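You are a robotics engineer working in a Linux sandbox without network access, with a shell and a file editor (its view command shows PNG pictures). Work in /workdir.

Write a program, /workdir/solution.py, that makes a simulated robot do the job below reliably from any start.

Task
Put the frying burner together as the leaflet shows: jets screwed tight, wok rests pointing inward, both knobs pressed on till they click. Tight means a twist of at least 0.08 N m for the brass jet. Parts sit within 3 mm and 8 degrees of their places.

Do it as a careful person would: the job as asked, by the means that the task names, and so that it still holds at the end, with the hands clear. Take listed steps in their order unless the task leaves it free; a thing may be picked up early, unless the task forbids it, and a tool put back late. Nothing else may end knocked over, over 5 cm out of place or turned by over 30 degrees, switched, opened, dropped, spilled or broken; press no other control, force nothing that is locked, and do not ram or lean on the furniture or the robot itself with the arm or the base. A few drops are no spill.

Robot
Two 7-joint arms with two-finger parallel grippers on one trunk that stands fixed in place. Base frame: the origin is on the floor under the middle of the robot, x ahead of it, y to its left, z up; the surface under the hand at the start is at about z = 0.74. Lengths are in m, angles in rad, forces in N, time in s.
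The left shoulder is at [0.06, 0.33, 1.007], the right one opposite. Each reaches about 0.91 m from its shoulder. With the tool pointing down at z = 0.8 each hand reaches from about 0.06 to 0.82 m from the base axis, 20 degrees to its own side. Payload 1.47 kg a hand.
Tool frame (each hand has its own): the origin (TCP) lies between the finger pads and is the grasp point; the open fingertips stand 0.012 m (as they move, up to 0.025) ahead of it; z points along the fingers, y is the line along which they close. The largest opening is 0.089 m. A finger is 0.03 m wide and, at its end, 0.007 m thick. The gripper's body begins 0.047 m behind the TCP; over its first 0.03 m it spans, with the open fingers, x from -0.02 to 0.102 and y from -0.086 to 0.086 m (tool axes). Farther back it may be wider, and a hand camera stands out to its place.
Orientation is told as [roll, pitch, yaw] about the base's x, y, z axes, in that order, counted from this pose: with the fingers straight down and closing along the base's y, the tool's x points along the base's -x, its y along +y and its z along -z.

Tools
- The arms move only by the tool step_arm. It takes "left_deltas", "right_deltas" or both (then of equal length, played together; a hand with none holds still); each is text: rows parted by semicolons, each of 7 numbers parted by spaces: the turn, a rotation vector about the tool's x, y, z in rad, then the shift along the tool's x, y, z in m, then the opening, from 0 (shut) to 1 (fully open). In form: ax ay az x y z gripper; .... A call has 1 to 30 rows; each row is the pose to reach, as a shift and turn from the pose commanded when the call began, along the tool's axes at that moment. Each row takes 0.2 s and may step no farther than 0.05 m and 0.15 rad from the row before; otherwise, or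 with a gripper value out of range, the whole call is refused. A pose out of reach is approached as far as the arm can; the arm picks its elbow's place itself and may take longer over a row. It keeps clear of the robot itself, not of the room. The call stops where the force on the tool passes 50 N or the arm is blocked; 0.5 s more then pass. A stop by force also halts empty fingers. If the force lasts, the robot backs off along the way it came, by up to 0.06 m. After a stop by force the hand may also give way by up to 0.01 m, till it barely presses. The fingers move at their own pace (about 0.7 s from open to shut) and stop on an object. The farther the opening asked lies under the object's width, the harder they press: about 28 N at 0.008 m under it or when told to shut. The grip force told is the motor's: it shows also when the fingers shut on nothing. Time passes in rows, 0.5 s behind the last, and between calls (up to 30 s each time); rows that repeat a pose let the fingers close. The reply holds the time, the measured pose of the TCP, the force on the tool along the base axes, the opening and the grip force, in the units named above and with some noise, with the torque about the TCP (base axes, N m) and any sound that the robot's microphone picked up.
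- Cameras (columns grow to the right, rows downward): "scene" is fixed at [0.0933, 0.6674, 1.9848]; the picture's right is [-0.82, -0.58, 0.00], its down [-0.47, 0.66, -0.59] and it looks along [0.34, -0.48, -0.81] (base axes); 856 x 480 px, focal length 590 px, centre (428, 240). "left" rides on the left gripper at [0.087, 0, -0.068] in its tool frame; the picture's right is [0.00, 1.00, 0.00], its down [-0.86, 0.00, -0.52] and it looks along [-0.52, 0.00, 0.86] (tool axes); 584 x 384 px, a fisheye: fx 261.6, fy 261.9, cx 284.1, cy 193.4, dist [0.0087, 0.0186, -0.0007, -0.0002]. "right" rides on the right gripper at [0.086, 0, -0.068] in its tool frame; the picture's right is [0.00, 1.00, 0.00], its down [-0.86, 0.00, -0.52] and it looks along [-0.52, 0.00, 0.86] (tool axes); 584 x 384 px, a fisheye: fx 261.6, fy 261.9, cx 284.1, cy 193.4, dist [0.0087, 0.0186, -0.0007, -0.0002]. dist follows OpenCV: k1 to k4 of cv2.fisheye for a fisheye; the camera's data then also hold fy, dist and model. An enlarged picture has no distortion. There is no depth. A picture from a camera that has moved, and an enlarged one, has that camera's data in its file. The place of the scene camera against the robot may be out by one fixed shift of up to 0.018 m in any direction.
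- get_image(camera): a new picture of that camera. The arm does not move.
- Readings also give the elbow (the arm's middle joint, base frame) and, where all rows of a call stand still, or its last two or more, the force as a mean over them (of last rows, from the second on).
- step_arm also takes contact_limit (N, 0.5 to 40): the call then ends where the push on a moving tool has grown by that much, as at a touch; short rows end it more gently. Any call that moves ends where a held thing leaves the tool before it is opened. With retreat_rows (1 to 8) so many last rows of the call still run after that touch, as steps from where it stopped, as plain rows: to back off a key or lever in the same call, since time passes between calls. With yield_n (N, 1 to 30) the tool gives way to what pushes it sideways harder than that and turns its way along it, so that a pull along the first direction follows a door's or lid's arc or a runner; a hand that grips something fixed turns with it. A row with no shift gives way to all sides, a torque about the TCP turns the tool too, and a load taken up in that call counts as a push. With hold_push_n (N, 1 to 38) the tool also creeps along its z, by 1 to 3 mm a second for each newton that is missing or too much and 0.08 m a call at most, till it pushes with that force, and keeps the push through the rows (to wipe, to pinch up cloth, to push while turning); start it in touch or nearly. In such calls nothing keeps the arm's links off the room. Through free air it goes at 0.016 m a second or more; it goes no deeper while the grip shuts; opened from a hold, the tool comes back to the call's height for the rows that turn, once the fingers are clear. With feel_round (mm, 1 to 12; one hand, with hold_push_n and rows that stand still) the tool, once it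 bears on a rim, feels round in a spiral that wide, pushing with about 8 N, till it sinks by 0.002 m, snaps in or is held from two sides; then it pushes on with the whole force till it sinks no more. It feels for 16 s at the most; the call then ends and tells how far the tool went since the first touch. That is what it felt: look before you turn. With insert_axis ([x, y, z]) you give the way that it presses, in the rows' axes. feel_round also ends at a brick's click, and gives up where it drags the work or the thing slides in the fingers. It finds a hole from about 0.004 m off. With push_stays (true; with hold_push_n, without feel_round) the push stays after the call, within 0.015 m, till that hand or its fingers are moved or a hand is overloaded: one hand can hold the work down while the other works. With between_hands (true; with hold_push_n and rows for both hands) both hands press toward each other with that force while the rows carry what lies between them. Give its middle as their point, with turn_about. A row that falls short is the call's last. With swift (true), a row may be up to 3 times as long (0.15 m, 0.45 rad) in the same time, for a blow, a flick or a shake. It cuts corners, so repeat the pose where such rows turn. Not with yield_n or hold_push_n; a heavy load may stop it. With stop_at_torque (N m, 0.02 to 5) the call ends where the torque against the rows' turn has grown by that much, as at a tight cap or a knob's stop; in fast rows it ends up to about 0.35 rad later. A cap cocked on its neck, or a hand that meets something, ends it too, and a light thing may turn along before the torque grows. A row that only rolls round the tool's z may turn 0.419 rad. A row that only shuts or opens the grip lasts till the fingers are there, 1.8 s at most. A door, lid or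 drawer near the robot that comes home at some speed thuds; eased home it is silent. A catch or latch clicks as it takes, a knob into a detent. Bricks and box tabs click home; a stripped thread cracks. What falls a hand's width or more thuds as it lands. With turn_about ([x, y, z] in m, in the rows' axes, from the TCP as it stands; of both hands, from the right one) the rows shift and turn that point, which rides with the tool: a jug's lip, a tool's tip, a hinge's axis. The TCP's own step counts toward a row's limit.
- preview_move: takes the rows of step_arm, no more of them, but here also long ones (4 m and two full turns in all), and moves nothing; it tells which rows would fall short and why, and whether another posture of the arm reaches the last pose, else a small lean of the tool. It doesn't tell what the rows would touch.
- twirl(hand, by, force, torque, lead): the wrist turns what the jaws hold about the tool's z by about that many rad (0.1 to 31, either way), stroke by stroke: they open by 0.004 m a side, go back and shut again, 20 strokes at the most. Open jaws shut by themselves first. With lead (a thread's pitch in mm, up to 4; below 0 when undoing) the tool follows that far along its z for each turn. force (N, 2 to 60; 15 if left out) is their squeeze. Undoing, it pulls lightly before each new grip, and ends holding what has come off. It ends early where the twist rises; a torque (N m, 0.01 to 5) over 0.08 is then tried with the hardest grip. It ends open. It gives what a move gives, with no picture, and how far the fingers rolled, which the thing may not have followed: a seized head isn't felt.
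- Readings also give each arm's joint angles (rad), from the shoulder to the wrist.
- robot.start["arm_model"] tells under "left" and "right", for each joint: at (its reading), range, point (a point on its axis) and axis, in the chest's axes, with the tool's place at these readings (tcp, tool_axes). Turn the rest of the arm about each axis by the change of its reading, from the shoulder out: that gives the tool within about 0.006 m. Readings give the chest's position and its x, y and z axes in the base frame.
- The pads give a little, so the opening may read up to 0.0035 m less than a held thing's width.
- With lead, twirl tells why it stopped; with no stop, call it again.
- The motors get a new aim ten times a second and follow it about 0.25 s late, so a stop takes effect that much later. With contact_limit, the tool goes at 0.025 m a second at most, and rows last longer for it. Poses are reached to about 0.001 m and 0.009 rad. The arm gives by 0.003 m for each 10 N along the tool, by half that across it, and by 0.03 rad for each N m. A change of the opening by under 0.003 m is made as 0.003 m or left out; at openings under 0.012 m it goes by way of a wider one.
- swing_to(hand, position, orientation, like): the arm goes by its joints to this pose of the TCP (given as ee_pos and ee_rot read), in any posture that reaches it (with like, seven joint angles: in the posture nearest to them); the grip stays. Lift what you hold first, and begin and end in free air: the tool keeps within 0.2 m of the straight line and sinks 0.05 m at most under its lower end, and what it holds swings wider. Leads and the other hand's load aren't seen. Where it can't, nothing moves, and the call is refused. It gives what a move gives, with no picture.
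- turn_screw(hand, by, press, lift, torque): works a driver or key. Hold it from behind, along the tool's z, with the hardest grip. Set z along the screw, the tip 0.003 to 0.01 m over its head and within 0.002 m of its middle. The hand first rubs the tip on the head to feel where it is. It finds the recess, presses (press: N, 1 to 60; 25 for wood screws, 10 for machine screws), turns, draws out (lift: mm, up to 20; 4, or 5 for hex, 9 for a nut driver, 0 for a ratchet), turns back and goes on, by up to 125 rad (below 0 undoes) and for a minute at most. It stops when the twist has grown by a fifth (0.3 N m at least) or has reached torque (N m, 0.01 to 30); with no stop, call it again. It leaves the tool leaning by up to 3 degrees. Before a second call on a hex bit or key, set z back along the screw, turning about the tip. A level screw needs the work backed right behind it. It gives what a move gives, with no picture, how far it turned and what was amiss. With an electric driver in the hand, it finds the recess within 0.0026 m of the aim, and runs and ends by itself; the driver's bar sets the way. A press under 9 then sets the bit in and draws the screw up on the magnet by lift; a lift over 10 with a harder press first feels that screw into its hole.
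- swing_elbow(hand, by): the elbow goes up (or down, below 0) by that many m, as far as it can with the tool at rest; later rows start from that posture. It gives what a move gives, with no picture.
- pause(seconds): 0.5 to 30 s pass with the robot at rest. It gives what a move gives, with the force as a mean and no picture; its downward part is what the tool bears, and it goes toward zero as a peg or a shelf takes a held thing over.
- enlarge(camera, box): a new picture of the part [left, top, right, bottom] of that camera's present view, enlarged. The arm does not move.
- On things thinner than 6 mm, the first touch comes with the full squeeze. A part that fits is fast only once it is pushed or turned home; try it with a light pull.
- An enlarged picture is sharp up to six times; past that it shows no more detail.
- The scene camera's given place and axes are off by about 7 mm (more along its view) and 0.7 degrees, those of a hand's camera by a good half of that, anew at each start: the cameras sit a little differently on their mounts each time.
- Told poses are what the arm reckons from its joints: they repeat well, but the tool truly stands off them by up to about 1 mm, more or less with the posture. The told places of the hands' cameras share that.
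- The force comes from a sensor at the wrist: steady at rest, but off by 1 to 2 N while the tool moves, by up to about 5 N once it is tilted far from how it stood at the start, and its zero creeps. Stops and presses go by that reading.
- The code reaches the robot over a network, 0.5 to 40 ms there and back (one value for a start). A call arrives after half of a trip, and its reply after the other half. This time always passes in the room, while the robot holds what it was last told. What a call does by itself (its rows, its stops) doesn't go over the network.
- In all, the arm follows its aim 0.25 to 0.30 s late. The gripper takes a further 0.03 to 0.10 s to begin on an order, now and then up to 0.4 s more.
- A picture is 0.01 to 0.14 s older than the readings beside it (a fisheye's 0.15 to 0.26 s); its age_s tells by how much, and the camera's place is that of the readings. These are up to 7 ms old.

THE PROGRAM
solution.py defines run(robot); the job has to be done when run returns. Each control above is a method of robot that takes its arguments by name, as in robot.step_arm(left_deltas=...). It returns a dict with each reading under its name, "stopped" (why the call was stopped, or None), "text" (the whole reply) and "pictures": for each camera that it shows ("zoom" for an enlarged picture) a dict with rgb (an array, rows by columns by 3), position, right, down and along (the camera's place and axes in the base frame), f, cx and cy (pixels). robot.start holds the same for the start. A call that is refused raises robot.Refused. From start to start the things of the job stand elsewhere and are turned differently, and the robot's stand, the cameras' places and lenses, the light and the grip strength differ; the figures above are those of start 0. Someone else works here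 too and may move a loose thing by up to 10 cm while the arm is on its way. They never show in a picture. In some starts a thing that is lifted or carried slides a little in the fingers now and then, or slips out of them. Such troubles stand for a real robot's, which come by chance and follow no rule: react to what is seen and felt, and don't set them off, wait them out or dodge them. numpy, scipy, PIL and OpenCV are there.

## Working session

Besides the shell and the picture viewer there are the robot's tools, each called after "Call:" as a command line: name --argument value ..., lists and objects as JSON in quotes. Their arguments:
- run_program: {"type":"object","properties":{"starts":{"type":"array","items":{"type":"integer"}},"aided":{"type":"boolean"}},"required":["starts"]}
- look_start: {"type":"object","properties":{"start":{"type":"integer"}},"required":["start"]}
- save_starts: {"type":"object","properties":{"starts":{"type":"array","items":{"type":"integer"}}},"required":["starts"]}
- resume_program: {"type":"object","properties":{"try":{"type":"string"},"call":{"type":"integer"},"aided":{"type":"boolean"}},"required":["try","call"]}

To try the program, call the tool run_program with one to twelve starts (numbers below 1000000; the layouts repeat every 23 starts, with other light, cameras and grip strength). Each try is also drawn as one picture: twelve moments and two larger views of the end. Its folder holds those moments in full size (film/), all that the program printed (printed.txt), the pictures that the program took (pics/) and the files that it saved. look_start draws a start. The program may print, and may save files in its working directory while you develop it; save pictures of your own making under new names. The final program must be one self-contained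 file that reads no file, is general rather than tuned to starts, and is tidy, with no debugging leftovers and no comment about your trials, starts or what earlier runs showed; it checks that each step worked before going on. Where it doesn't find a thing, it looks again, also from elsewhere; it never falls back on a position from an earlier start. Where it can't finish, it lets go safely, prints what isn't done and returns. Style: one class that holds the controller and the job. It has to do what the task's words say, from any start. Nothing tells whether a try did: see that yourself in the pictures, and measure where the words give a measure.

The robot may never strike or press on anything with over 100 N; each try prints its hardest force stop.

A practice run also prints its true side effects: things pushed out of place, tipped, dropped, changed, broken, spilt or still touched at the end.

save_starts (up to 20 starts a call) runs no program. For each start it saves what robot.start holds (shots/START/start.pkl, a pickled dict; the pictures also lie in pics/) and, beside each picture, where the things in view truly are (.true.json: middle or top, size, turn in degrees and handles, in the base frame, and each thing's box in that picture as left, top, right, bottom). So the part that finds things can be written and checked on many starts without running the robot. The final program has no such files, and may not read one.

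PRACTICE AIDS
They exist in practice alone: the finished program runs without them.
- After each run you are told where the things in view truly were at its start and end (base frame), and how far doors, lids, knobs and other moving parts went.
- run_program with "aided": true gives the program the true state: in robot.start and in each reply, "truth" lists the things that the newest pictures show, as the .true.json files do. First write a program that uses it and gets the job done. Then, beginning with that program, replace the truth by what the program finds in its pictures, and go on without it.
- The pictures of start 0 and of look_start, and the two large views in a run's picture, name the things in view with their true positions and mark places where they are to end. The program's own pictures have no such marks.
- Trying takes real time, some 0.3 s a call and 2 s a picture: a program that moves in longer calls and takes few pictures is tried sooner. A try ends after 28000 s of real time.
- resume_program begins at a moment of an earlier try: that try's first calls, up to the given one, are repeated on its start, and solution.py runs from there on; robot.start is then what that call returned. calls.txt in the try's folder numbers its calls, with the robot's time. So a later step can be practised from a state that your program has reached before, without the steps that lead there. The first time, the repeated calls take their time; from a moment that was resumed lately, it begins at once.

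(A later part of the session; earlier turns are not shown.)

```bash
cd /workdir && cat dev/src/60_plan.py dev/src/65_survey.py
```

```text
    # ------------------------------------------------------------------ planning

    def footprint(self, thing):
        """A thing's patch of the height maps: its first cell, its close-fitting and its widened heights."""
        if thing.patch is None or thing.patch.pose is not thing.pose:
            cells = (self.corners(thing)[:, :2] - MAP_ORIGIN) / MM
            first = np.int32(cells.min(0)) - 10
            heights = np.zeros(np.int32(cells.max(0)) + 12 - first, np.float32)
            for solid, planes in zip(thing.shape.solids, thing.shape.planes):
                corners = self.apply(thing.pose, solid)
                cells = (corners[:, :2] - MAP_ORIGIN) / MM
                low, high = np.int32(cells.min(0)), np.int32(cells.max(0)) + 2
                covered = np.zeros(high - low, np.uint8)
                cv2.fillConvexPoly(covered, cv2.convexHull(np.int32((cells - low)[:, ::-1] * 16)), 1, shift=4)
                x, y = (MAP_ORIGIN[k] + np.arange(low[k], high[k]) * MM for k in (0, 1))
                top = np.full(covered.shape, corners[:, 2].max())
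                for a, b, c, d in planes @ np.linalg.inv(thing.pose):
                    if 0.3 < c < 0.999 and len(planes) < 12:
                        top = np.minimum(top, -(a * x[:, None] + b * y + d) / c)
                part = heights[tuple(map(slice, low - first, high - first))]
                np.maximum(part, top * covered, out=part, casting='unsafe')
            maps = [cv2.dilate(heights, cv2.getStructuringElement(cv2.MORPH_ELLIPSE, (k, k))) for k in (3, 17)]
            thing.patch = Record(pose=thing.pose, first=first, maps=np.array(maps))
        return thing.patch

    def relief(self, *without):
        """Height maps of all that stands on the table, in cells of a millimetre: a close-fitting
        one for the fingers and a widened one for the rest of the hand."""
        maps = np.full((2, *MAP_SIZE), self.table, np.float32)
        for thing in self.fixtures + self.things:
            if not any(thing is other for other in (*without, self.held)):
                patch = self.footprint(thing)
                part = maps[:, patch.first[0]:, patch.first[1]:][:, :patch.maps.shape[1], :patch.maps.shape[2]]
                np.maximum(part, patch.maps[:, :part.shape[1], :part.shape[2]], out=part)
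        return Record(fine=maps[0], wide=maps[1])

    @staticmethod
    def sunk(heights, points):
        """How deep the deepest of some points lies in a height map."""
        cells = np.clip(np.int32((points[..., :2] - MAP_ORIGIN) / MM + 0.5), 0, np.array(heights.shape) - 1)
        return (heights[cells[..., 0], cells[..., 1]] - points[..., 2]).max(-1)

    @staticmethod
    def skin(xs, ys, zs, spacing):
        """Points on the faces of a block, given in mm."""
        lines = [np.linspace(*span, int(np.ceil((span[1] - span[0]) / spacing)) + 1) for span in (xs, ys, zs)]
        points = np.stack(np.meshgrid(*lines), -1).reshape(-1, 3)
        return points[((points == points.min(0)) | (points == points.max(0))).any(1)] * MM

    def hull(self, width, gap):
        """Points on a hand that is open by a gap on each side of a width: on the fingers, on two
        looser sleeves round them, and on the rest of the hand."""
        key = round(width, 4), gap
        if key not in self.memo:
            tip, pad = max(self.fingertip(width), self.fingertip(width + 2 * gap)) / MM, (width / 2 + gap) / MM
            parts = [np.vstack([self.skin((-15 - more, 15 + more), (pad, pad + 7.2 + more), (tip - 14, tip), step),
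                                self.skin((-15 - more, 15 + more), (pad, pad + 7.2 + more), (tip - 46, tip - 17), 5),
                                self.skin((-9 - more, 9 + more), (pad + 8, pad + 13.7 + more), (tip - 46, tip - 12), 4)])
                     for more, step in ((0, 2.5), (2, 4), (5, 4))]
            parts.append(np.vstack([self.skin((-14, 14), (0, pad + 20), (-60, tip - 44), 10),
                                    self.skin((-14, 14), (0, pad + 36), (-60, tip - 53), 10),
                                    self.skin((-14, 14), (0, pad + 50), (-90, tip - 63), 10),
                                    self.skin((-27, 27), (0, 55), (-150, -47), 12),
                                    self.skin((-58, -33), (0, 25), (-140, -78), 12),
                                    self.skin((68, 112), (0, 24), (-112, -59), 12),
                                    self.skin((20, 112), (0, 15), (-170, -112), 15),
                                    self.skin((-42, 42), (0, 42), (-290, -150), 21)]))
            self.memo[key] = [np.float32(np.vstack([part, part * (1, -1, 1)])) for part in parts]
        return self.memo[key]

    @staticmethod
    def spread(poses, points):
        """The points as each of the poses places them."""
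        return points @ np.float32(poses[:, :3, :3]).transpose(0, 2, 1) + np.float32(poses[:, None, :3, 3])

    def crowding(self, relief, poses, width, gap):
        """The cost of lowering the open hand into each pose; infinite where it would touch something."""
        fingers, sleeve, loose_sleeve, body = self.hull(width, gap)
        costs = np.full(len(poses), np.inf)
        clear = np.flatnonzero((poses[:, 2, 2] < -0.55) & (np.abs(poses[:, 2, 1]) < 0.14))
        for points in (fingers[::16], fingers):
            clear = clear[self.sunk(relief.fine, self.spread(poses[clear], points)) < -0.0008]
            if not len(clear):
                return costs
        near = [self.sunk(relief.fine, self.spread(poses[clear], points)) > 0.002 for points in (sleeve, loose_sleeve)]
        room = -self.sunk(relief.wide, self.spread(poses[clear], body))
        costs[clear] = np.where(room > 0.002, 0.5 * near[0] + 0.2 * near[1] + 20 * np.maximum(0.02 - room, 0), np.inf)
        return costs

    def strain(self, hand, relief, poses):
        """The cost of each pose to an arm; infinite where it is out of reach or the wrist is too low."""
        arm = self.arm_state(hand, np.array([poses, self.shifted(poses, z=0.04)]))
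        stretch, turn, bend = arm.stretch.max(0), np.abs(arm.turn[0]), arm.bend[0]
        tilt = np.arccos(np.clip(-poses[:, 2, 2], -1, 1))
        underside = self.block(*[np.linspace(-0.075, 0.075, 11)] * 2, [-0.06])
        low = self.sunk(relief.wide, arm.wrist[0, :, None] + underside) > 0
        costs = 0.04 * turn + 25 * np.maximum(stretch - WRIST_REACH + 0.015, 0) + 0.8 * tilt ** 2
        costs += 3 * np.maximum(-SIDE[hand] * poses[:, 1, 3] - 0.1, 0) + 5 * np.maximum(0.3 - stretch, 0)
        costs += 4 * np.maximum(0.35 - bend, 0)
        for pose in (pose for user, pose in self.shunned if user == hand):
            close = np.linalg.norm(poses[:, :3, 3] - pose[:3, 3], axis=1) < 0.03
            costs += close & ((poses[:, :3, :3] * pose[:3, :3]).sum((1, 2)) > 2.85)
        return np.where((stretch > WRIST_REACH) | (turn > np.pi - 0.4 - 0.4 * tilt) | (bend < 0.05) | low, np.inf, costs)

    def grip_pose(self, middle, width, depth, lean=0.0, yaw=0.0, roll=0.0, aside=0.0):
        """The tool's pose when a point lies between the pads, that far aside and behind the fingertips."""
        return (self.frame(middle, yaw, 0, roll) @ self.frame(pitch=lean) @ TOOL_DOWN
                @ self.frame((-aside, 0, depth - self.fingertip(width))))

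    def grips(self, kind):
        """All ways to grip a kind of part, the handiest first."""
        if kind not in self.memo:
            grips, leans = [], np.radians(sorted({*LEANS, *(-lean for lean in LEANS)}))
            for middle, yaws, roll, width, depths, handicap in GRIPS[kind]:
                for yaw, depth, lean, aside in product(np.radians(yaws), depths, leans, (0, 5, -5, 10, -10)):
                    pose = self.grip_pose(np.array(middle) * MM, width * MM, depth * MM, lean, yaw, np.radians(roll), aside * MM)
                    cost = handicap + 0.15 * depths.index(depth) + 0.004 * aside ** 2 + min(abs(lean), 1)
                    grips.append(Record(pose=pose, width=width * MM, cost=cost, makeshift=handicap == MAKESHIFT))
            self.memo[kind] = sorted(grips, key=lambda grip: grip.cost)
        return self.memo[kind]

    def alike(self, kind, pose):
        """The poses that are the same to the fingers, by the part's symmetry."""
        count, axis = THINGS[kind][1], pose[:3, 2]
        if count == 24 and abs(axis[2]) < 0.95:
            pose = self.frame(pose[:3, 3], np.arctan2(axis[1], axis[0]), np.arccos(axis[2]))
        return np.array([pose @ self.frame(yaw=k * 2 * np.pi / count) for k in range(count)])

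    def plans(self, part, goals, makeshift=False, extra=0):
        """Ways to take a part and to bring it into one of the goal poses with the same grip, best first."""
        relief, cleared, starts, plans = self.relief(), self.relief(part), self.alike(part.kind, part.pose), []
        for grip in self.grips(part.kind):
            if grip.makeshift and not makeshift or len(plans) > 8 and grip.cost > min(plan.cost for plan in plans):
                break
            ends = []
            for poses, heights in ((starts @ grip.pose, relief), (goals @ grip.pose, cleared)):
                costs = np.array([self.crowding(heights, poses, grip.width, gap) + cost for gap, cost in GAPS])
                ends.append(Record(poses=poses, costs=costs.min(0), gaps=np.array(GAPS)[costs.argmin(0), 0]))
                if np.isinf(costs).all():
                    break
            else:
                for hand in HANDS:
                    take, leave = (end.costs + self.strain(hand, relief, end.poses) for end in ends)
                    turns = [self.arm_state(hand, end.poses).turn for end in ends]
                    costs = take[:, None] + leave + 0.03 * np.abs(turns[0][:, None] - turns[1]) + extra
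                    i, k = np.unravel_index(costs.argmin(), costs.shape)
                    if np.isfinite(costs[i, k]):
                        plans.append(Record(hand=hand, part=part, grip=grip, take=ends[0].poses[i], leave=ends[1].poses[k],
                                            take_gap=ends[0].gaps[i], leave_gap=ends[1].gaps[k], relay=False, slide=False,
                                            cost=costs[i, k] + grip.cost + 0.2 * (hand != self.active)))
        return sorted(plans, key=lambda plan: plan.cost)

    def free_spots(self, part):
        """Empty places on the table that both arms reach easily, the best for a part first."""
        relief, spots = self.relief(), []
        room = cv2.distanceTransform(np.uint8(relief.fine < self.table + 0.002), cv2.DIST_L2, 3) * MM
        x, y = np.meshgrid(*(MAP_ORIGIN[k] + np.arange(room.shape[k]) * MM for k in (0, 1)), indexing='ij')
        radius = np.linalg.norm(part.shape.corners[:, :2], axis=1).max()
        far = np.maximum(*(np.hypot(x - self.shoulder[hand][0], y - self.shoulder[hand][1]) for hand in HANDS))
        costs = (12 * np.maximum(radius + 0.07 - room, 0) + 2 * np.maximum(far - 0.66, 0)
                 + 0.5 * np.hypot(x - part.pose[0, 3], y - part.pose[1, 3]))
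        across, along = np.abs(y - self.base[1, 3]), x - self.base[0, 3]
        costs[(room < radius + 0.02) | (along < -0.32) | (along > 0.05) | (across > 0.42)] = np.inf
        while len(spots) < 6 and np.isfinite(costs.min()):
            cell = np.unravel_index(costs.argmin(), costs.shape)
            spots.append(np.array([x[cell], y[cell], self.table]))
            costs[np.hypot(x - x[cell], y - y[cell]) < 0.1] = np.inf
        return spots

    def laid_down(self, kind, spot, resting):
        """A resting pose at a spot, at all headings."""
        return np.array([self.frame(spot, k * np.pi / 12) @ self.alike(kind, resting)[0] for k in range(24)])

    def prospect(self, part, pose, seats):
        """The cost of the next move if a part lay in this pose: into its seat, or else onto its foot."""
        present, part.pose = part.pose, pose
        if pose[2, 2] < UPRIGHT:
            seats = self.laid_down(part.kind, (*self.middle(part)[:2], self.table), self.resting_poses(part.kind)[0])
        plans, part.pose = self.plans(part, seats), present
        return min([plan.cost for plan in plans] + [20]) + 3 * (pose[2, 2] < UPRIGHT)

    def relay_plans(self, part, seats):
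        """Ways to move a part to a free spot from which it gets on better: stood up, or else as it lies."""
        as_it_lies = self.shifted(part.pose, *-self.middle(part)[:2], -self.lowest(part))
        restings = [pose for pose in self.resting_poses(part.kind) if pose[2, 2] > part.pose[2, 2] + 0.2]
        here, spots, relays = (*self.middle(part)[:2], self.table), self.free_spots(part), []
        for resting, spot in [*product(restings, [here] + spots), *product([as_it_lies], spots)]:
            goals = self.laid_down(part.kind, spot, resting)
            if self.plans(part, goals, resting is as_it_lies):
                any_heading = THINGS[part.kind][1] > 1 and abs(resting[2, 2]) > UPRIGHT
                goals = goals if any_heading else goals[::2]
                ahead = np.array([self.prospect(part, goal, seats) for goal in (goals[:1] if any_heading else goals)])
                for plan in self.plans(part, goals, resting is as_it_lies, ahead - ahead.min()):
                    plan.cost, plan.relay = plan.cost + ahead.min() + 0.5, True
                    relays.append(plan)
                if relays and min(plan.cost for plan in relays) < 8:
                    break
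        return relays

    def next_moves(self, part, seats):
        """The plans that bring a part into its seat or nearer to that, best first."""
        shift = self.way_out(part)
        if shift is not None:
            goals = self.shifted(self.alike(part.kind, part.pose), *shift)
            plans = self.plans(part, goals, True, np.where(np.eye(len(goals)), 0, np.inf))
            for plan in plans:
                plan.slide = True
            return plans
        plans = self.plans(part, seats, extra=0 if part.pose[2, 2] > UPRIGHT else 12)
        if not plans or plans[0].cost > 2:
            plans += self.relay_plans(part, seats)
        return sorted(plans, key=lambda plan: plan.cost)

    def way_out(self, part):
        """The level shift that takes a part from under the base's disc, if it is there."""
        points = self.apply(part.pose, part.shape.points)
        low, centre = points[points[:, 2] < self.table + 0.04], self.base[:3, 3]
        if not len(low) or np.hypot(*(low - centre)[:, :2].T).min() > DISC + 0.002:
            return None
        relief, ways = self.relief(part, self.fixtures[0]), []
        radial = np.arctan2(*(self.middle(part) - centre)[1::-1])
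        for angle in radial + np.radians(np.arange(-60, 61, 10)):
            steps = np.arange(0.002, 0.2, 0.002)[:, None, None] * (np.cos(angle), np.sin(angle), 0)
            count = np.argmax(np.linalg.norm((low + steps - centre)[..., :2], axis=2).min(1) > DISC + 0.01) + 1
            touches = (self.sunk(relief.fine, (low + steps[:count])[..., None, :]) > 0.002).sum()
            ways.append((touches + count, steps[count - 1, 0]))
        return min(ways, key=lambda way: way[0])[1]

    # ------------------------------------------------------------------ getting to know the table

    def spot_base(self):
        """Roughly where the burner base stands, if the views so far show its blue disc."""
        x, y = np.meshgrid(np.arange(0.3, 1.0, 4 * MM), np.arange(-0.5, 0.5, 4 * MM), indexing='ij')
        points, blue = np.dstack([x, y, np.full_like(x, self.table + DECK)]), np.zeros(x.shape, np.float32)
        for view in self.views:
            colour = self.sample(self.smooth(view), self.project(view, points))
            seen = ~self.unseen(view, points.reshape(-1, 3)).reshape(x.shape)
            blue = np.maximum(blue, seen & (colour[..., 2] > 1.45 * colour[..., 0] + 5))
        disc = np.float32(np.hypot(*np.mgrid[-32:33, -32:33]) * 4 * MM < DISC)
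        share = cv2.filter2D(blue, -1, disc / disc.sum(), borderType=cv2.BORDER_CONSTANT)
        self.log('blue', share.max())  # DEV
        return points[np.unravel_index(share.argmax(), share.shape)] - (0, 0, DECK) if share.max() > 0.4 else None

    def circle_base(self, hand, rough):
        """Pictures of the base with the wrist turned all round, and once leaning."""
        way = rough - self.shoulder[hand]
        distance, heading = np.hypot(*way[:2]), np.arctan2(way[1], way[0])
        stations = [(min(0.66, 0.92 * distance), 0.19, turn, 0) for turn in (5.6, 3.9, 2.2, 0.5)]
        stations += [(distance - 0.09, 0.16, 0.5, -0.55)]
        views = []
        for reach, height, turn, lean in stations:
            place = (*(self.shoulder[hand] + way * reach / distance)[:2], self.table + height)
            self.travel(hand, self.down_pose(place, heading + SIDE[hand] * turn, lean), FULL_OPENING)
            views += self.look(hand, self.lathe([(DISC, DECK)], 16) + rough)
        return views

    def match_base(self, hand, rough, views):
        """The pose of the base; how the hand's camera sits on its mount is found along with it."""
        plain, base, results = self.shapes['plain base'], self.shapes['base'], []
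        wide, close = views[-10::2], views[-9::2]
        for shift in ((0, 0, 0), *(0.006 * np.eye(3)), *(-0.006 * np.eye(3))):
            self.mount_error[hand] = self.frame(shift)
            pose = self.sweep(plain, [self.frame(rough)], wide, span=0.04, blur=3)[0]
            pose = self.fit(plain, pose, views, (), (0.02, 0.02, 0, 0, 0, 0), (15, 12, 10, 8, 6, 4, 3), pose, hand)
            pose = self.sweep(base, [pose @ self.frame(yaw=yaw) for yaw in np.arange(-0.4, 0.41, 0.02)], wide, span=0)[0]
            pose = self.fit(base, pose, views, (), (0.01, 0.01, 0.005, 0, 0, 0.1), (3, 3, 2, 2, 1, 1), pose, hand)
            results.append((self.agreement(base, pose, close)[0], pose, self.mount_error[hand]))
            if results[-1][0] > 0.62:
                break
        merit, pose, self.mount_error[hand] = max(results, key=lambda result: result[0])
        self.log('base', hand, [round(r[0], 2) for r in results], pose[:3, 3] * 1000, self.yaw_of(pose))  # DEV
        return pose if merit > SURE else None

    def calibrate(self, hand):
        """The base as this hand finds it by sight and, for its height, by touch; None if it doesn't."""
        views = self.scan(hand)
        self.views += views
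        rough = self.spot_base()
        if rough is None:
            return None
        views = views + self.circle_base(hand, rough)
        self.views += views[-10::2]
        pose = self.match_base(hand, rough, views)
        if pose is None:
            return None
        deck = self.grip_pose(self.apply(pose, (-0.097, 0, DECK)), 0, 0, yaw=SIDE[hand] * np.pi / 2)
        self.travel(hand, self.shifted(deck, z=0.05), 0)
        pose = self.shifted(pose, z=self.lower(hand, deck, 0.012))
        self.rise(hand, 0.08)
        pose = self.fit(self.shapes['base'], pose, views, (), (0.01, 0.01, 0, 0, 0, 0.1), (3, 2, 1, 1, 0.7), pose, hand)
        self.log('touched', hand, pose[:3, 3] * 1000, self.difference(np.eye(4), self.mount_error[hand]) * 1000,  # DEV
                 self.agreement(self.shapes['base'], pose, views[-9::2]))  # DEV
        return pose

    def scan(self, hand):
        """Wide pictures of this hand's half of the table."""
        views = []
        for x, y, yaw in ((0.40, 0.25, 0.5), (0.55, 0.22, 1.57), (0.50, 0.33, 3.14), (0.64, 0.40, 4.7), (0.64, 0.36, 5.8)):
            self.travel(hand, self.down_pose((x, SIDE[hand] * y, self.table + 0.24), SIDE[hand] * yaw), FULL_OPENING)
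            views.append(self.snap(hand))
        return views

    def survey(self):
        """Finds the base with each hand, then the leaflet and the loose things."""
        bases = {}
        for hand in HANDS[::-1]:
            self.use(hand)
            for _ in range(3):
                bases[hand] = self.calibrate(hand)
                if bases[hand] is not None:
                    break
            else:
                raise RuntimeError('the burner base was not found')
        self.base = self.frame(np.mean([pose[:3, 3] for pose in bases.values()], axis=0),
                               np.mean([self.yaw_of(pose) for pose in bases.values()]))
        self.table = self.base[2, 3]
        for hand in HANDS:
            self.offset[hand] = self.base[:3, 3] - bases[hand][:3, 3]
            self.aim[hand] = self.shifted(self.aim[hand], *self.offset[hand])
        self.fixtures = [self.thing('base', self.base), self.thing('feet', self.base)]
        self.find_leaflet(self.views)
        self.find_things(self.views, self.table)
        self.views = []
        self.log_things()  # DEV

    def vantage(self, hand, relief, place, yaw):
        """A free pose above a place from which to look at it with the wrist turned so, or None."""
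        shifts = self.block(np.arange(-0.2, 0.11, 0.025), np.arange(-0.15, 0.16, 0.025), (0.19, 0.24))
        poses = np.array([self.down_pose((*place[:2], self.table) + shift, yaw) for shift in shifts])
        costs = self.crowding(relief, poses, 0.08, 0.004) + self.strain(hand, relief, poses) + 8 * np.linalg.norm(shifts, axis=1)
        return poses[costs.argmin()] if np.isfinite(costs.min()) else None

    def review(self, views):
        """Forgets the loose things that the views show to be gone, and looks for all that is missing."""
        for thing in [thing for thing in self.things if thing.host is None]:
            near = self.best_views(views, thing.pose[:3, 3], self.around(thing), 4)
            if len(near) > 1 and np.linalg.norm(near[0].told[:3, 3] - thing.pose[:3, 3]) < 0.42:
                if self.measure(thing, near, span=0.004) < max(LIKELY, 0.6 * min(thing.merit, 0.6)):
                    self.forget(thing)
        for level in (0, DECK):
            if any(self.lacking(kind) for kind in THINGS):
                self.find_things(views, self.table + level)
        self.log_things()  # DEV

    def search(self, kind, place=None):
        """Looks for missing parts of a kind: round the place where one was lost, then all over the table."""
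        if place is not None:
            hand = min(HANDS, key=lambda hand: abs(place[1] - self.shoulder[hand][1]) - 0.15 * (hand == self.active))
            relief, views = self.relief(), []
            self.use(hand)
            for turn in (0.9, 2.4, 3.9, 5.4):
                heading = np.arctan2(*(place - self.shoulder[hand])[1::-1])
                pose = self.vantage(hand, relief, place, heading + SIDE[hand] * turn)
                if pose is not None:
                    self.travel(hand, pose, FULL_OPENING)
                    views.append(self.snap(hand))
            self.review(views) if views else None
        if self.lacking(kind):
            views = []
            for hand in sorted(HANDS, key=lambda hand: hand != self.active):
                self.use(hand)
                views += self.scan(hand) + self.circle_base(hand, self.base[:3, 3])[::2]
            self.review(views)
```

```bash
cd /workdir && cat dev/src/70_handle.py dev/src/75_fasten.py
```

```text
    # ------------------------------------------------------------------ handling a part

    def forget(self, thing):
        self.things = [other for other in self.things if other is not thing]

    def relocate(self, thing, pose):
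        """Gives a thing a new pose; what is fitted to it goes along."""
        change, thing.pose = pose @ np.linalg.inv(thing.pose), pose
        for other in self.things:
            if other.host is thing:
                self.relocate(other, change @ other.pose)

    def measure(self, thing, views, span=0.0, slack=(0.003, 0.003, 0, 0, 0, 0.1), axes=None):
        """Corrects a thing's pose if the views show it near there; tells how well they do."""
        shape, pose, others = thing.shape, thing.pose, self.around(thing)
        if span:
            turns = np.arange(6) * np.pi / 18 if thing.kind == 'jet' else [0]
            wide = [view for view in views if view.fisheye is not None]
            pose = self.sweep(shape, [pose @ self.frame(yaw=turn) for turn in turns], wide, others, span, MM)[0]
        if pose[2, 2] < UPRIGHT and axes is None:
            slack = np.maximum(slack, (0, 0, 0.001, 0.05, 0.05, 0))
        pose = self.fit(shape, pose, views, others, slack, (2, 1.5, 1, 0.7), axes)
        merit = self.agreement(shape, pose, views, others)[0]
        self.log_fit(thing, pose, views, merit)  # DEV
        if merit > LIKELY:
            self.relocate(thing, pose)
        return merit

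    def lose(self, part, why):
        """Gives up a part's pose: it has to be looked for."""
        self.forget(part)
        self.lost = self.middle(part)
        raise RuntimeError(f'the {part.kind} {why}')

    def follow(self, part, before, pose):
        """A tool pose that was meant for a part's earlier pose, moved along with the part."""
        if THINGS[part.kind][1] == 24 and abs(before[2, 2]) > UPRIGHT:
            return self.shifted(pose, *(part.pose - before)[:3, 3])
        return part.pose @ np.linalg.inv(before) @ pose

    def take(self, plan):
        """Grips a part as planned, after a look from close by; tells whether the plan still held."""
        hand, part, width, before = plan.hand, plan.part, plan.grip.width, plan.part.pose
        clearance = self.corners(part)[:, 2].max() - self.apply(plan.take, self.hull(width, plan.take_gap)[0])[:, 2].min()
        if not self.travel(hand, self.shifted(plan.take, z=clearance + 0.02), width + 2 * plan.take_gap):
            raise RuntimeError(f'the hand did not get to the {part.kind}')
        views = self.look(hand, self.corners(part))
        merit = self.measure(part, views, span=0.008)
        if merit < SURE or before[2, 2] < UPRIGHT:
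            self.forget(part)
            found = self.recognise(part.kind, np.r_[self.middle(part)[:2], self.lowest(part)], views[:1], True)
            better = found.merit > LIKELY and self.measure(found, views) > max(merit + 0.08, LIKELY)
            self.things.append(part)
            if better:
                part.pose = found.pose
                return False
        if merit < LIKELY:
            self.lose(part, 'is not where it was')
        for other in self.things:
            if other is not part and other.host is None and np.linalg.norm(self.middle(other) - self.middle(part)) < 0.09:
                self.measure(other, views[:1], span=0.003, slack=(0.002, 0.002, 0, 0, 0, 0.03))
        grip = self.follow(part, before, plan.take)
        if np.isinf(self.crowding(self.relief(), self.shifted(grip, z=MM)[None], width, plan.take_gap - 0.7 * MM)[0]):
            return False
        self.move(hand, self.shifted(grip, z=clearance + 0.003), stride=0.01, contact_limit=5)
        short, before = self.lower(hand, grip), part.pose
        merit = self.measure(part, [self.snap(hand)], span=0.003)
        if short > 0.0025 or merit < LIKELY or np.linalg.norm((part.pose - before)[:3, 3]) > 0.003:
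            self.rise(hand, clearance + 0.02)
            self.lose(part, 'is not between the fingers')
        self.held_width = self.set_fingers(hand, 0)
        self.log('gripped', part.kind, self.held_width, self.now[hand + '_finger_force'], short * 1000)  # DEV
        if self.held_width < 0.002 or abs(self.held_width - width) > 0.004 and not plan.grip.makeshift:
            self.set_fingers(hand, width + 2 * plan.take_gap)
            self.rise(hand, clearance + 0.02)
            self.lose(part, 'was not gripped')
        part.pose = self.shifted(part.pose, *(self.tool(hand) - grip)[:3, 3] @ np.outer(grip[:3, 1], grip[:3, 1]))
        self.measure(part, self.look(hand, self.corners(part)), slack=(0.0015, 0.0015, 0, 0, 0, 0.05))
        self.held, self.in_hand = part, np.linalg.inv(self.tool(hand)) @ part.pose
        return True

    def gauge(self, hand, views):
        """Measures how the held part sits in the fingers now; it may have slid or swivelled between them."""
        part, tool = self.held, self.tool(hand)
        axes, slack = tool @ self.frame((0, 0, 0.018)), (0.0015, 0.0005, 0.0015, 0.01, 0.03, 0.03)
        swivels = [axes @ self.frame(pitch=turn) @ np.linalg.inv(axes) @ part.pose for turn in np.arange(-4, 5) * 0.06]
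        slides = self.block(np.arange(-6, 7) * MM, [0], np.arange(-2, 13) * MM) @ tool[:3, :3].T
        scores = np.array([self.agreement(part.shape, pose, views[:1], self.around(part), slides, 1) for pose in swivels])
        swivel, slide = np.unravel_index(scores.argmax(), scores.shape)
        results = []
        for part.pose in (part.pose, self.shifted(swivels[swivel], *slides[slide])):
            results.append((self.measure(part, views, slack=slack, axes=axes) - 0.03 * len(results), part.pose))
        merit, part.pose = max(results, key=lambda result: result[0])
        self.in_hand = np.linalg.inv(tool) @ part.pose
        return merit

    def release(self, hand, gap):
        """Lets go of the held part and lifts the hand clear of it."""
        part, self.held = self.held, None
        self.set_fingers(hand, self.held_width + 2 * gap)
        tips = self.apply(self.tool(hand), self.hull(self.held_width, gap)[0])[:, 2].min()
        self.rise(hand, self.corners(part)[:, 2].max() - tips + 0.02)

    def tool_for(self, goal, near):
        """The tool's pose that brings the held part into a goal pose, or into the like of it that
        takes the least turn from a given tool pose."""
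        goals = self.alike(self.held.kind, goal)
        if THINGS[self.held.kind][1] == 24:
            goals = np.array([goal @ self.frame(yaw=turn) for turn in np.radians(np.arange(360))])
        tools = goals @ np.linalg.inv(self.in_hand)
        return tools[np.argmax((tools[:, :3, :3] * near[:3, :3]).sum((1, 2)))]

    def put_down(self, plan):
        """Moves the held part to the plan's place on the table, sliding it there if that is planned."""
        hand, part = plan.hand, self.held
        if plan.slide:
            goal = self.shifted(self.aim[hand], *(plan.leave - plan.take)[:3, 3])
            self.move(hand, goal, stride=0.004, contact_limit=18)
        else:
            goal = self.tool_for(plan.leave @ np.linalg.inv(plan.grip.pose), plan.leave)
            if not self.travel(hand, self.shifted(goal, z=0.015)):
                raise RuntimeError(f'the {part.kind} did not get to a free place')
            self.lower(hand, goal, 0.006)
        self.release(hand, plan.leave_gap)
        self.forget(part)
        views = self.look(hand, self.corners(part))
        found = self.recognise(part.kind, np.r_[self.middle(part)[:2], self.table], views[:1], True)
        self.log('put down', part.kind, found.merit, found.pose[:3, 3] * 1000, found.pose[2, 2])  # DEV
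        if found.merit < LIKELY:
            self.lose(part, 'did not stay where it was put')
        self.things.append(found)

    def insert(self, plan, seat):
        """Carries the held part over its seat, lines it up by sight and lowers it in."""
        hand, part, down = plan.hand, self.held, (0, 0, -1)
        if not self.travel(hand, self.shifted(self.tool_for(self.seat_pose(seat), plan.leave), z=HOVER)):
            raise RuntimeError(f'the {part.kind} did not get to its seat')
        for _ in range(3):
            views = self.look(hand, np.vstack([self.corners(part), self.apply(self.seat_pose(seat), part.shape.corners)]))
            if self.gauge(hand, views) < LIKELY:
                raise RuntimeError(f'the {part.kind} has shifted in the fingers')
            self.measure_host(seat, views)
            goal = self.tool_for(self.seat_pose(seat), plan.leave)
            self.move(hand, self.shifted(goal, z=seat.depth + 0.004), stride=0.005, settle=1, contact_limit=5)
            short = self.lower(hand, goal, 0.002)
            self.log('lowered', part.kind, short * 1000, (self.tool(hand) - goal)[:2, 3] * 1000)  # DEV
            if short > seat.proud + 0.002:
                axis = np.round(self.tool(hand)[:3, :3].T @ down, 4).tolist()
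                self.play(hand, [self.aim[hand]] * 3, hold_push_n=8, feel_round=3, insert_axis=axis)
                short = self.tool(hand)[2, 3] - goal[2, 3]
                self.log('felt', part.kind, short * 1000, (self.tool(hand) - goal)[:2, 3] * 1000)  # DEV
            if short < seat.proud + 0.002:
                return self.release(hand, plan.leave_gap)
            self.rise(hand, HOVER - short)
        raise RuntimeError(f'the {part.kind} does not go into its seat')

    def set_aside(self):
        """Puts the held part down on a free place as it is held, and lets go."""
        hand, part, relief = self.active, self.held, self.relief()
        as_held = self.shifted(part.pose, *-self.middle(part)[:2], -self.lowest(part))
        for spot in self.free_spots(part):
            tools = np.array([self.frame(spot, yaw) @ as_held for yaw in np.arange(24) * np.pi / 12]) @ np.linalg.inv(self.in_hand)
            costs = self.crowding(relief, self.shifted(tools, z=0.005), self.held_width, 0.005) + self.strain(hand, relief, tools)
            if np.isfinite(costs.min()) and self.travel(hand, self.shifted(tools[costs.argmin()], z=0.03)):
                break
        self.lower(hand, self.aim[hand], self.lowest(part) - self.table + 0.01)
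        self.release(hand, 0.005)

    # ------------------------------------------------------------------ screwing and pressing

    def swept(self, axis, grip, angles, heights=0.0):
        """The tool's poses as it turns clockwise round an upright axis, raised by some heights."""
        return np.array([self.frame(axis + (0, 0, height), -angle) @ grip
                         for angle, height in zip(*np.broadcast_arrays(angles, heights))])

    def stroke_plans(self, jet):
        """Ways to turn a jet on its stud, the longest stroke first."""
        relief, plans, angles = self.relief(jet), [], np.arange(0, 4 * np.pi, STROKE_STEP)
        for hand, lean in product(HANDS, np.arange(-5, 6) / 10):
            grip = self.grip_pose((0, 0, 0.0215), 0.016, 0.0045 - 0.004 * abs(lean), lean)
            poses = self.swept(jet.pose[:3, 3], grip, angles)
            free = np.isfinite(self.crowding(relief, poses, 0.016, 0.0005) + self.strain(hand, relief, poses))
            run = max(np.split(angles, np.flatnonzero(~free)), key=len)[1:]
            if len(run) > 7:
                span = run[-1] - run[0]
                plans.append(Record(hand=hand, grip=self.frame(yaw=-run[0]) @ grip, span=span, swift=not lean,
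                                    merit=span - 4 * abs(lean) + 0.7 * (hand == self.active)))
        return sorted(plans, key=lambda plan: -plan.merit)

    def twist(self, hand, axis):
        """The torque on the tool about an upright axis, at rest."""
        reply = self.call('pause', seconds=0.6)
        return reply[hand + '_wrist_torque'][2] + np.cross(self.tool(hand)[:3, 3] - axis, reply[hand + '_contact_force'])[2]

    def reach_round(self, jet, seat):
        """Brings open fingers round a jet on its stud; gives the plan for the strokes."""
        for plan in self.stroke_plans(jet)[:6]:
            self.use(plan.hand)
            stroke = self.swept(jet.pose[:3, 3], plan.grip, np.linspace(0, plan.span, 9))
            if (self.travel(plan.hand, self.shifted(stroke[0], z=HOVER), JET_OPENING + 0.003)
                    and self.reaches(plan.hand, *stroke)):
                self.measure_host(seat, self.look(plan.hand, self.corners(seat.host)))
                start = self.swept(self.seat_pose(seat)[:3, 3], plan.grip, [0], seat.proud)[0]
                self.move(plan.hand, self.shifted(start, z=0.018), stride=0.006, contact_limit=5)
                if self.lower(plan.hand, start) < 0.003:
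                    self.log('strokes', plan.hand, plan.swift, plan.span)  # DEV
                    return plan
                self.rise(plan.hand)
        raise RuntimeError('no hand gets round the jet to turn it')

    def screw(self, jet, seat):
        """Turns a jet down its stud in quick strokes till it resists, then slowly till it is tight."""
        plan = self.reach_round(jet, seat)
        hand, axis = plan.hand, self.seat_pose(seat)[:3, 3]
        quick = np.linspace(0, plan.span, int(plan.span / (STROKE_STEP * (3 if plan.swift else 1))) + 2)
        slow, turned, snug, idle = np.arange(0, 0.85, 0.06), 0.0, False, self.twist(hand, axis)
        for _ in range(int(24 / plan.span) + 7):
            if abs(self.set_fingers(hand, 0) - 0.016) > 0.004:
                self.set_fingers(hand, JET_OPENING)
                self.rise(hand)
                self.lose(jet, 'is not on its stud')
            angles = slow if snug else quick
            heights = np.maximum(seat.proud - (turned + angles) * PITCH / (2 * np.pi), 0)
            stroke = self.swept(axis, plan.grip, angles, heights - 0.0005)
            free = self.play(hand, list(stroke[1:]), **({} if snug else dict(swift=plan.swift, stop_at_torque=SNUG)))
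            reached = np.argmax((stroke[:, :3, :3] * self.tool(hand)[:3, :3]).sum((1, 2)))
            twist = self.twist(hand, axis) - idle if snug else 0
            self.log('stroke', angles[reached], free, twist, self.now[hand + '_contact_force'])  # DEV
            self.set_fingers(hand, JET_OPENING)
            if twist >= TIGHT:
                return self.rise(hand)
            turned += angles[reached]
            snug = twist > 0.04 or not free
            back = list(self.swept(axis, plan.grip, quick[quick <= angles[reached]][::-1], heights[reached]))
            self.play(hand, back + back[-1:], swift=plan.swift)
        self.rise(hand)
        raise RuntimeError('the jet does not get tight')

    def press(self, knob, seat):
        """Presses a knob down its stem with the shut fingers, till it clicks."""
        relief, top = self.relief(knob), self.apply(self.seat_pose(seat), (0, 0, 0.032))
        poses = np.array([self.grip_pose(top, 0, 0, yaw=yaw) for yaw in np.arange(24) * np.pi / 12])
        costs = {hand: self.crowding(relief, poses, 0, 0.002) + self.strain(hand, relief, poses) + (hand != self.active)
                 for hand in HANDS}
        hand = min(HANDS, key=lambda hand: costs[hand].min())
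        goal = poses[costs[hand].argmin()]
        self.use(hand)
        if not self.travel(hand, self.shifted(goal, z=0.02), 0):
            raise RuntimeError(f'the hand did not get to the {knob.kind}')
        short, clicked = self.lower(hand, goal), False
        self.log('knob top', short * 1000)  # DEV
        for force in (30, 38) if short < seat.proud + 0.003 else ():
            self.play(hand, [self.aim[hand]] * 6, hold_push_n=force)
            clicked = 'heard' in self.now['text']
            self.log('pressed', (self.tool(hand) - goal)[:3, 3] * 1000, clicked)  # DEV
            if clicked:
                break
        self.rise(hand)
        if not clicked:
            raise RuntimeError(f'the {knob.kind} does not click')
```

```bash
cd /workdir && cat dev/src/80_job.py dev/src/9*.py dev/exp1.py dev/off.py dev/t_plan.py
```

```text
    # ------------------------------------------------------------------ the job

    def leaflet_steps(self):
        """The seats in the leaflet's order.  Each has a pose on the base or on the head, the depth
        to which its part goes over or into it, and how far the part stands proud till it is fastened."""
        def seat(kind, on, pose, depth, proud=0.0):
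            return Record(kind=kind, on=on, pose=pose, depth=depth, proud=proud, host=None, part=None, done=False)

        deck = self.frame((0, 0, DECK))
        seats = [seat('seal', 'base', deck, 0.0215), seat('head', 'base', deck @ self.frame((0, 0, 0.008), np.pi / 6), 0.0135)]
        seats += [seat('jet', 'head', self.frame(yaw=k * np.pi / 3) @ self.frame((STUD_CIRCLE, 0, 0.014)), 0.012, 0.0033)
                  for k in (0, 5, 1, 4, 2, 3)]
        seats += [seat('spreader', 'head', self.frame((0, 0, 0.036)), 0.016), seat('shield', 'base', deck, 0.012)]
        seats += [seat('rest', 'base', self.frame(yaw=k * np.pi / 4) @ self.frame((SOCKET_CIRCLE, 0, DECK), np.pi), 0.012)
                  for k in (1, 7, 3, 5)]
        return seats + [seat(kind, 'base', self.frame((*at, 0.036)), 0.018, 0.0018) for kind, at in STEMS.items()]

    @staticmethod
    def seat_pose(seat):
        return seat.host.pose @ seat.pose

    def measure_host(self, seat, views):
        """Measures the base or the head anew, as this hand sees it from here."""
        if seat.on == 'head':
            return self.measure(seat.host, views, slack=(0.001, 0.001, 0, 0, 0, 0.03))
        return self.measure(seat.host, views, slack=(0.001, 0.001, 0, 0, 0, 0.002), axes=self.frame(self.seat_pose(seat)[:3, 3]))

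    def check_seated(self, seat, proud):
        """Makes sure by a look that a part sits in its seat, at most this much too high."""
        part, hand = seat.part, self.active
        views = self.look(hand, self.corners(part))
        self.measure_host(seat, views)
        merit = self.measure(part, views, 0.002 * (part.kind == 'jet'), (0.0007, 0.0007, 0.004, 0.03, 0.03, 0.1), part.pose)
        error = (part.pose - self.seat_pose(seat))[:3, 3]
        self.log('seated', part.kind, merit, error * 1000, np.degrees(np.arccos(min(part.pose[2, 2], 1))))  # DEV
        if merit < LIKELY:
            self.lose(part, 'is not in its seat')
        if np.hypot(*error[:2]) > 0.0025 or error[2] > proud + 0.002 or part.pose[2, 2] < np.cos(0.09):
            part.host = None
            raise RuntimeError(f'the {part.kind} does not sit right')

    def bring(self, seat):
        """Makes one move that takes a loose part into a seat or nearer to that."""
        goals = self.alike(seat.kind, self.seat_pose(seat))
        loose = [thing for thing in self.things if thing.kind == seat.kind and thing.host is None]
        if self.lost is not None or not loose:
            place, self.lost = self.lost, None
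            return self.search(seat.kind, place)
        if len(loose) > 1:
            loose.sort(key=lambda part: self.prospect(part, part.pose, goals) + 20 * (part.pose[2, 2] < UPRIGHT))
        for part in loose:
            plans = self.next_moves(part, goals)
            if plans:
                break
        else:
            raise RuntimeError(f'no way was found to grip the {seat.kind}')
        plan = plans[0]
        self.log_plan(plan)  # DEV
        self.attempt = [(plan.hand, plan.take), (plan.hand, plan.leave)]
        self.use(plan.hand)
        if not self.take(plan):
            return
        if plan.relay or plan.slide:
            return self.put_down(plan)
        self.insert(plan, seat)
        part.pose, part.host, seat.part = self.shifted(self.seat_pose(seat), z=seat.proud), seat.host, part

    def recover(self):
        """After a setback: empties the hand."""
        part, hand = self.held, self.active
        if part and self.now[hand + '_width'] > 0.5 * self.held_width:
            self.set_aside()
        if part:
            self.held, self.lost = None, self.middle(part)
            self.forget(part)

    def fill(self, seat):
        """Fits and fastens one part; tells whether that was done."""
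        seat.host = next(thing for thing in self.fixtures + self.things if thing.kind == seat.on)
        for _ in range(ROUNDS):
            try:
                self.recover()
                if seat.part is None:
                    self.bring(seat)
                    continue
                self.check_seated(seat, seat.proud)
                if seat.proud:
                    (self.screw if seat.kind == 'jet' else self.press)(seat.part, seat)
                    seat.part.pose = self.seat_pose(seat)
                    self.check_seated(seat, 0)
                return True
            except (RuntimeError, self.robot.Refused) as setback:
                print(f'Setback: {setback}.')
                self.log('SETBACK', setback)  # DEV
                self.shunned, self.attempt = self.shunned + self.attempt, []
                if seat.part and (seat.part.host is None or all(thing is not seat.part for thing in self.things)):
                    seat.part = None
        return False

    def run(self):
        seats = self.leaflet_steps()
        try:
            self.survey()
            for seat in seats:
                self.log('==== seat', seat.kind)  # DEV
                seat.done = self.fill(seat)
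                if not seat.done and seat.kind not in ('seal', 'head'):  # DEV
                    continue  # DEV
                if not seat.done:
                    break
        except (RuntimeError, self.robot.Refused) as trouble:
            print(f'Stopped: {trouble}.')
        self.recover()
        if self.active:
            self.park(self.active)
        undone = [seat.kind for seat in seats if not seat.done]
        print('Not done: ' + ', '.join(undone) + '.' if undone else 'The burner is put together.')

    # ---- development only
    NAMES = {'jet': 'brass jet', 'rest': 'wok rest', 'seal': 'fibre seal', 'head': 'burner head', 'spreader': 'flame spreader',
             'shield': 'wind shield', 'red knob': 'red valve knob', 'black knob': 'black valve knob'}
    calls, fits, logfile, keep = 0, 0, None, True

    def log(self, *what):
        import time
        if BurnerJob.logfile is None:
            BurnerJob.logfile, BurnerJob.t0 = open('log.txt', 'w'), time.time()
        def f(v):
            if isinstance(v, (float, np.floating)):
                return f'{v:.4g}'
            if isinstance(v, np.ndarray):
                return '[' + ' '.join(f'{x:.1f}' if abs(v).max() > 1 else f'{x:.2f}' for x in v.ravel()) + ']'
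            return str(v)

    LIMIT = 22 * 60

    def log_call(self, control, arguments, reply):
        import time
        if self.logfile and time.time() - BurnerJob.t0 > self.LIMIT:
            self.log('WATCHDOG')
            print('WATCHDOG')
            raise Watchdog
        if control in ('step_arm',):
            h = 'left' if 'left_deltas' in arguments else 'right'
            extra = [l for l in reply['text'].split('\n') if not l.startswith(('left_', 'right_', 't:', 'chest', 'truth')) and 'allow a turn' not in l]
            opts = {k: v for k, v in arguments.items() if 'deltas' not in k}
            self.log('   .', h[0], arguments[h + '_deltas'].count(';') + 1, opts or '', np.array(reply[h + '_ee_pos']) * 1000,
                     'F', reply[h + '_contact_force'], 'Tz', reply[h + '_wrist_torque'][2], 'w', reply[h + '_width'],
                     'j3', reply[h + '_joint angles'][2], ' | '.join(extra).replace("; the commanded pose now lies on the row's line, as far along as the tool got", '')
                     .replace('the force on the tool changed by as much as was asked', 'TOUCH')[:400])

    def true_error(self, kind, pose):
        shape = self.shapes[kind]
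        c = self.apply(pose, (shape.corners.min(0) + shape.corners.max(0)) / 2)
        m = [x for x in self.now.get('truth') or [] if x['name'] == self.NAMES.get(kind)]
        if not m:
            return ''
        x = min(m, key=lambda x: np.linalg.norm(c - x['centre']))
        return 'true-est ' + ' '.join(f'{v:.0f}' for v in (x['centre'] - c) * 1000) + f" tilt {x.get('tilt')}"

    def log_fit(self, thing, pose, views, merit):
        BurnerJob.fits += 1
        d = np.r_[(pose - thing.pose)[:3, 3] * 1000, np.degrees(Rotation.from_matrix(pose[:3, :3] @ thing.pose[:3, :3].T).as_rotvec())]
        self.log(f'  fit{self.fits:03d}', thing.kind + '*' * (thing is self.held), f'{merit:.2f}', 'moved', ' '.join(f'{v:.1f}' for v in d), self.true_error(thing.kind, pose))
        if self.keep:
            import os
            os.makedirs('fits', exist_ok=True)
            v = views[-1]
            im = np.uint8(255 * (v.rgb[:, :, ::-1] / 255.) ** 0.7).copy()
            for u in self.project(v, self.apply(pose, self.outline(v, thing.shape, pose, self.around(thing))[0])):
                cv2.circle(im, (int(u[0] * 16), int(u[1] * 16)), 12, (0, 255, 0), -1, cv2.LINE_AA, 4)
            cv2.imwrite(f'fits/{self.fits:03d}.jpg', im)

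    def log_things(self):
        self.log('things', len(self.things), '; '.join(f"{t.kind} {t.merit:.2f} {t.pose[0, 3]:.3f} {t.pose[1, 3]:.3f} {t.pose[2, 3]:.3f}" + ('' if t.pose[2, 2] > .98 else ' LYING')
                                                        for t in self.things if t.host is None))

    def log_plan(self, plan):
        tilt = lambda p: round(np.degrees(np.arccos(min(1, -p[2, 2]))))
        self.log('plan', plan.part.kind, plan.hand, 'relay' * plan.relay + 'slide' * plan.slide, 'makeshift' * plan.grip.makeshift, plan.cost, 'tilts', tilt(plan.take), tilt(plan.leave),
                 'w', plan.grip.width, 'gaps', plan.take_gap, plan.leave_gap, plan.take[:3, 3] * 1000, plan.leave[:3, 3] * 1000)


class Watchdog(Exception):
    pass


def run(robot):
    with suppress(Watchdog):  # DEV
        return BurnerJob(robot).run()  # DEV
    return  # DEV
    BurnerJob(robot).run()


_steps = BurnerJob.leaflet_steps
import os
START = int(os.getcwd().split('start')[-1]) if 'start' in os.getcwd() else -1
LIST = (0, 1, 2, 8) if START in (0, 1, 2, 5) else (0, 1, 2, 3) if START in (3, 4) else (0, 1, 8, 9, 10, 11, 12, 13, 14, 15)
BurnerJob.leaflet_steps = lambda self: [s for k, s in enumerate(_steps(self)) if k in LIST]
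BurnerJob.LIMIT = 25 * 60
_prospect = BurnerJob.prospect
_bring = BurnerJob.bring
def bring(self, seat):
    """worst part first"""
    if not hasattr(seat, 'culled'):
        seat.culled = True
        loose = [t for t in self.things if t.kind == seat.kind and t.host is None]
        if len(loose) > 1 and START in (0, 1, 2, 5):
            goals = self.alike(seat.kind, self.seat_pose(seat))
            loose.sort(key=lambda part: self.prospect(part, part.pose, goals) + 20 * (part.pose[2, 2] < UPRIGHT))
            for t in loose[:-1]:
                t.host = self.fixtures[1]
    return _bring(self, seat)
BurnerJob.bring = bring
"""offline access to survey data"""
import sys, pickle, glob, json, numpy as np, cv2
sys.path.insert(0,'/workdir/dev')
import core
from core import BurnerJob, Record, MM, HANDS
from mont import mont
from util import truth
class Fake:
    def __init__(s,i): s.start=pickle.load(open(f'/workdir/shots/{i}/start.pkl','rb'))
def job(i):
    j=BurnerJob(Fake(i)); d=pickle.load(open(sorted(glob.glob(f'/workdir/runs/0[01][90]_start{i}/survey.pkl'))[-1],'rb'))
    j.views=d['views']
    for v in j.views+d['cal']['left']+d['cal']['right']: v.cache={}
    return j,d
def bgr(v,g=1.0): 
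    im=v.rgb if hasattr(v,'rgb') else v
    return np.clip(255*(im[:,:,::-1]/255.)**g,0,255).astype(np.uint8).copy()

def draw(j,v,shape,pose,others=(),im=None,col=(0,255,0),g=0.7):
    im=bgr(v,g) if im is None else im
    P,T=j.outline(v,shape,pose,others)
    for u in j.project(v,j.apply(pose,P)): cv2.circle(im,(int(u[0]*16),int(u[1]*16)),9,col,-1,cv2.LINE_AA,4)
    return im
def caljob(i):
    j,d=job(i); out,j.mount_error=pickle.load(open(f'/workdir/dev/cal{i}.pkl','rb'))
    j.base=j.frame([*(out[0][:2,3]+out[1][:2,3])/2,0.74],(j.yaw_of(out[0])+j.yaw_of(out[1]))/2)
    j.offset={'right':j.base[:3,3]-out[0][:3,3],'left':j.base[:3,3]-out[1][:3,3]}
    return j,d
from off import *
import time
np.set_printoptions(linewidth=200,suppress=True)
def seat(j,kind,k=0):
    B=j.base
    H=B@j.frame((0,0,.058),np.pi/6)
    return {'seal':B@j.frame((0,0,.05)),'head':H,'jet':H@j.frame(yaw=[5,0,4,1,3,2][k]*np.pi/3)@j.frame((.04,0,.014+.003)),'spreader':H@j.frame((0,0,.036)),'shield':B@j.frame((0,0,.05)),
      'rest':B@j.frame(yaw=np.pi/4+k*np.pi/2)@j.frame((.1,0,.05),np.pi),'red knob':B@j.frame((-.148,.027,.036)),'black knob':B@j.frame((-.148,-.027,.036))}[kind]
def tilt(p): return int(round(np.degrees(np.arccos(min(1,-p[2,2])))))
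def tell(p): return f'{p.hand[0]}{p.cost:.1f}'+(f'/{tilt(p.take)}/{tilt(p.leave)}' if tilt(p.take)+tilt(p.leave) else '')+('M' if p.grip.makeshift else '')
for i in map(int,sys.argv[1:]):
    j,d=caljob(i); T=[j.thing(k,p) for k,p in pickle.load(open(f'things{i}.pkl','rb'))]; j.fixtures=T[:3]; j.things=T[3:]
    t0=time.time(); out=[]
    for kind in (__import__("os").environ.get("K") or "seal,head,jet,spreader,shield,rest,red knob,black knob").split(","):
        loose=[t for t in j.things if t.kind==kind]
        for k in range(len(loose)):
            g=seat(j,kind,k); S=j.alike(kind,g); tag=''
            t=min(loose,key=lambda t:(t.pose[2,2]<.9)*30+min([p.cost for p in j.plans(t,S)]+[20])) if len(loose)>1 else loose[0]
            loose=[x for x in loose if x is not t]
            for n in range(5):
                P=j.next_moves(t,S)
                if not P or not(P[0].relay or P[0].slide): break
                t.pose=P[0].leave@np.linalg.inv(P[0].grip.pose); tag+=f'[{"slide" if P[0].slide else "relay"} {tell(P[0])} {t.pose[:2,3].round(2)} {t.pose[2,2]:.1f}]'
            out.append(f'{kind[:3]}{tag}:'+(tell(P[0]) if P else 'NONE'))
            t.pose=g
    print(i,round(time.time()-t0),' '.join(out),flush=True)
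```

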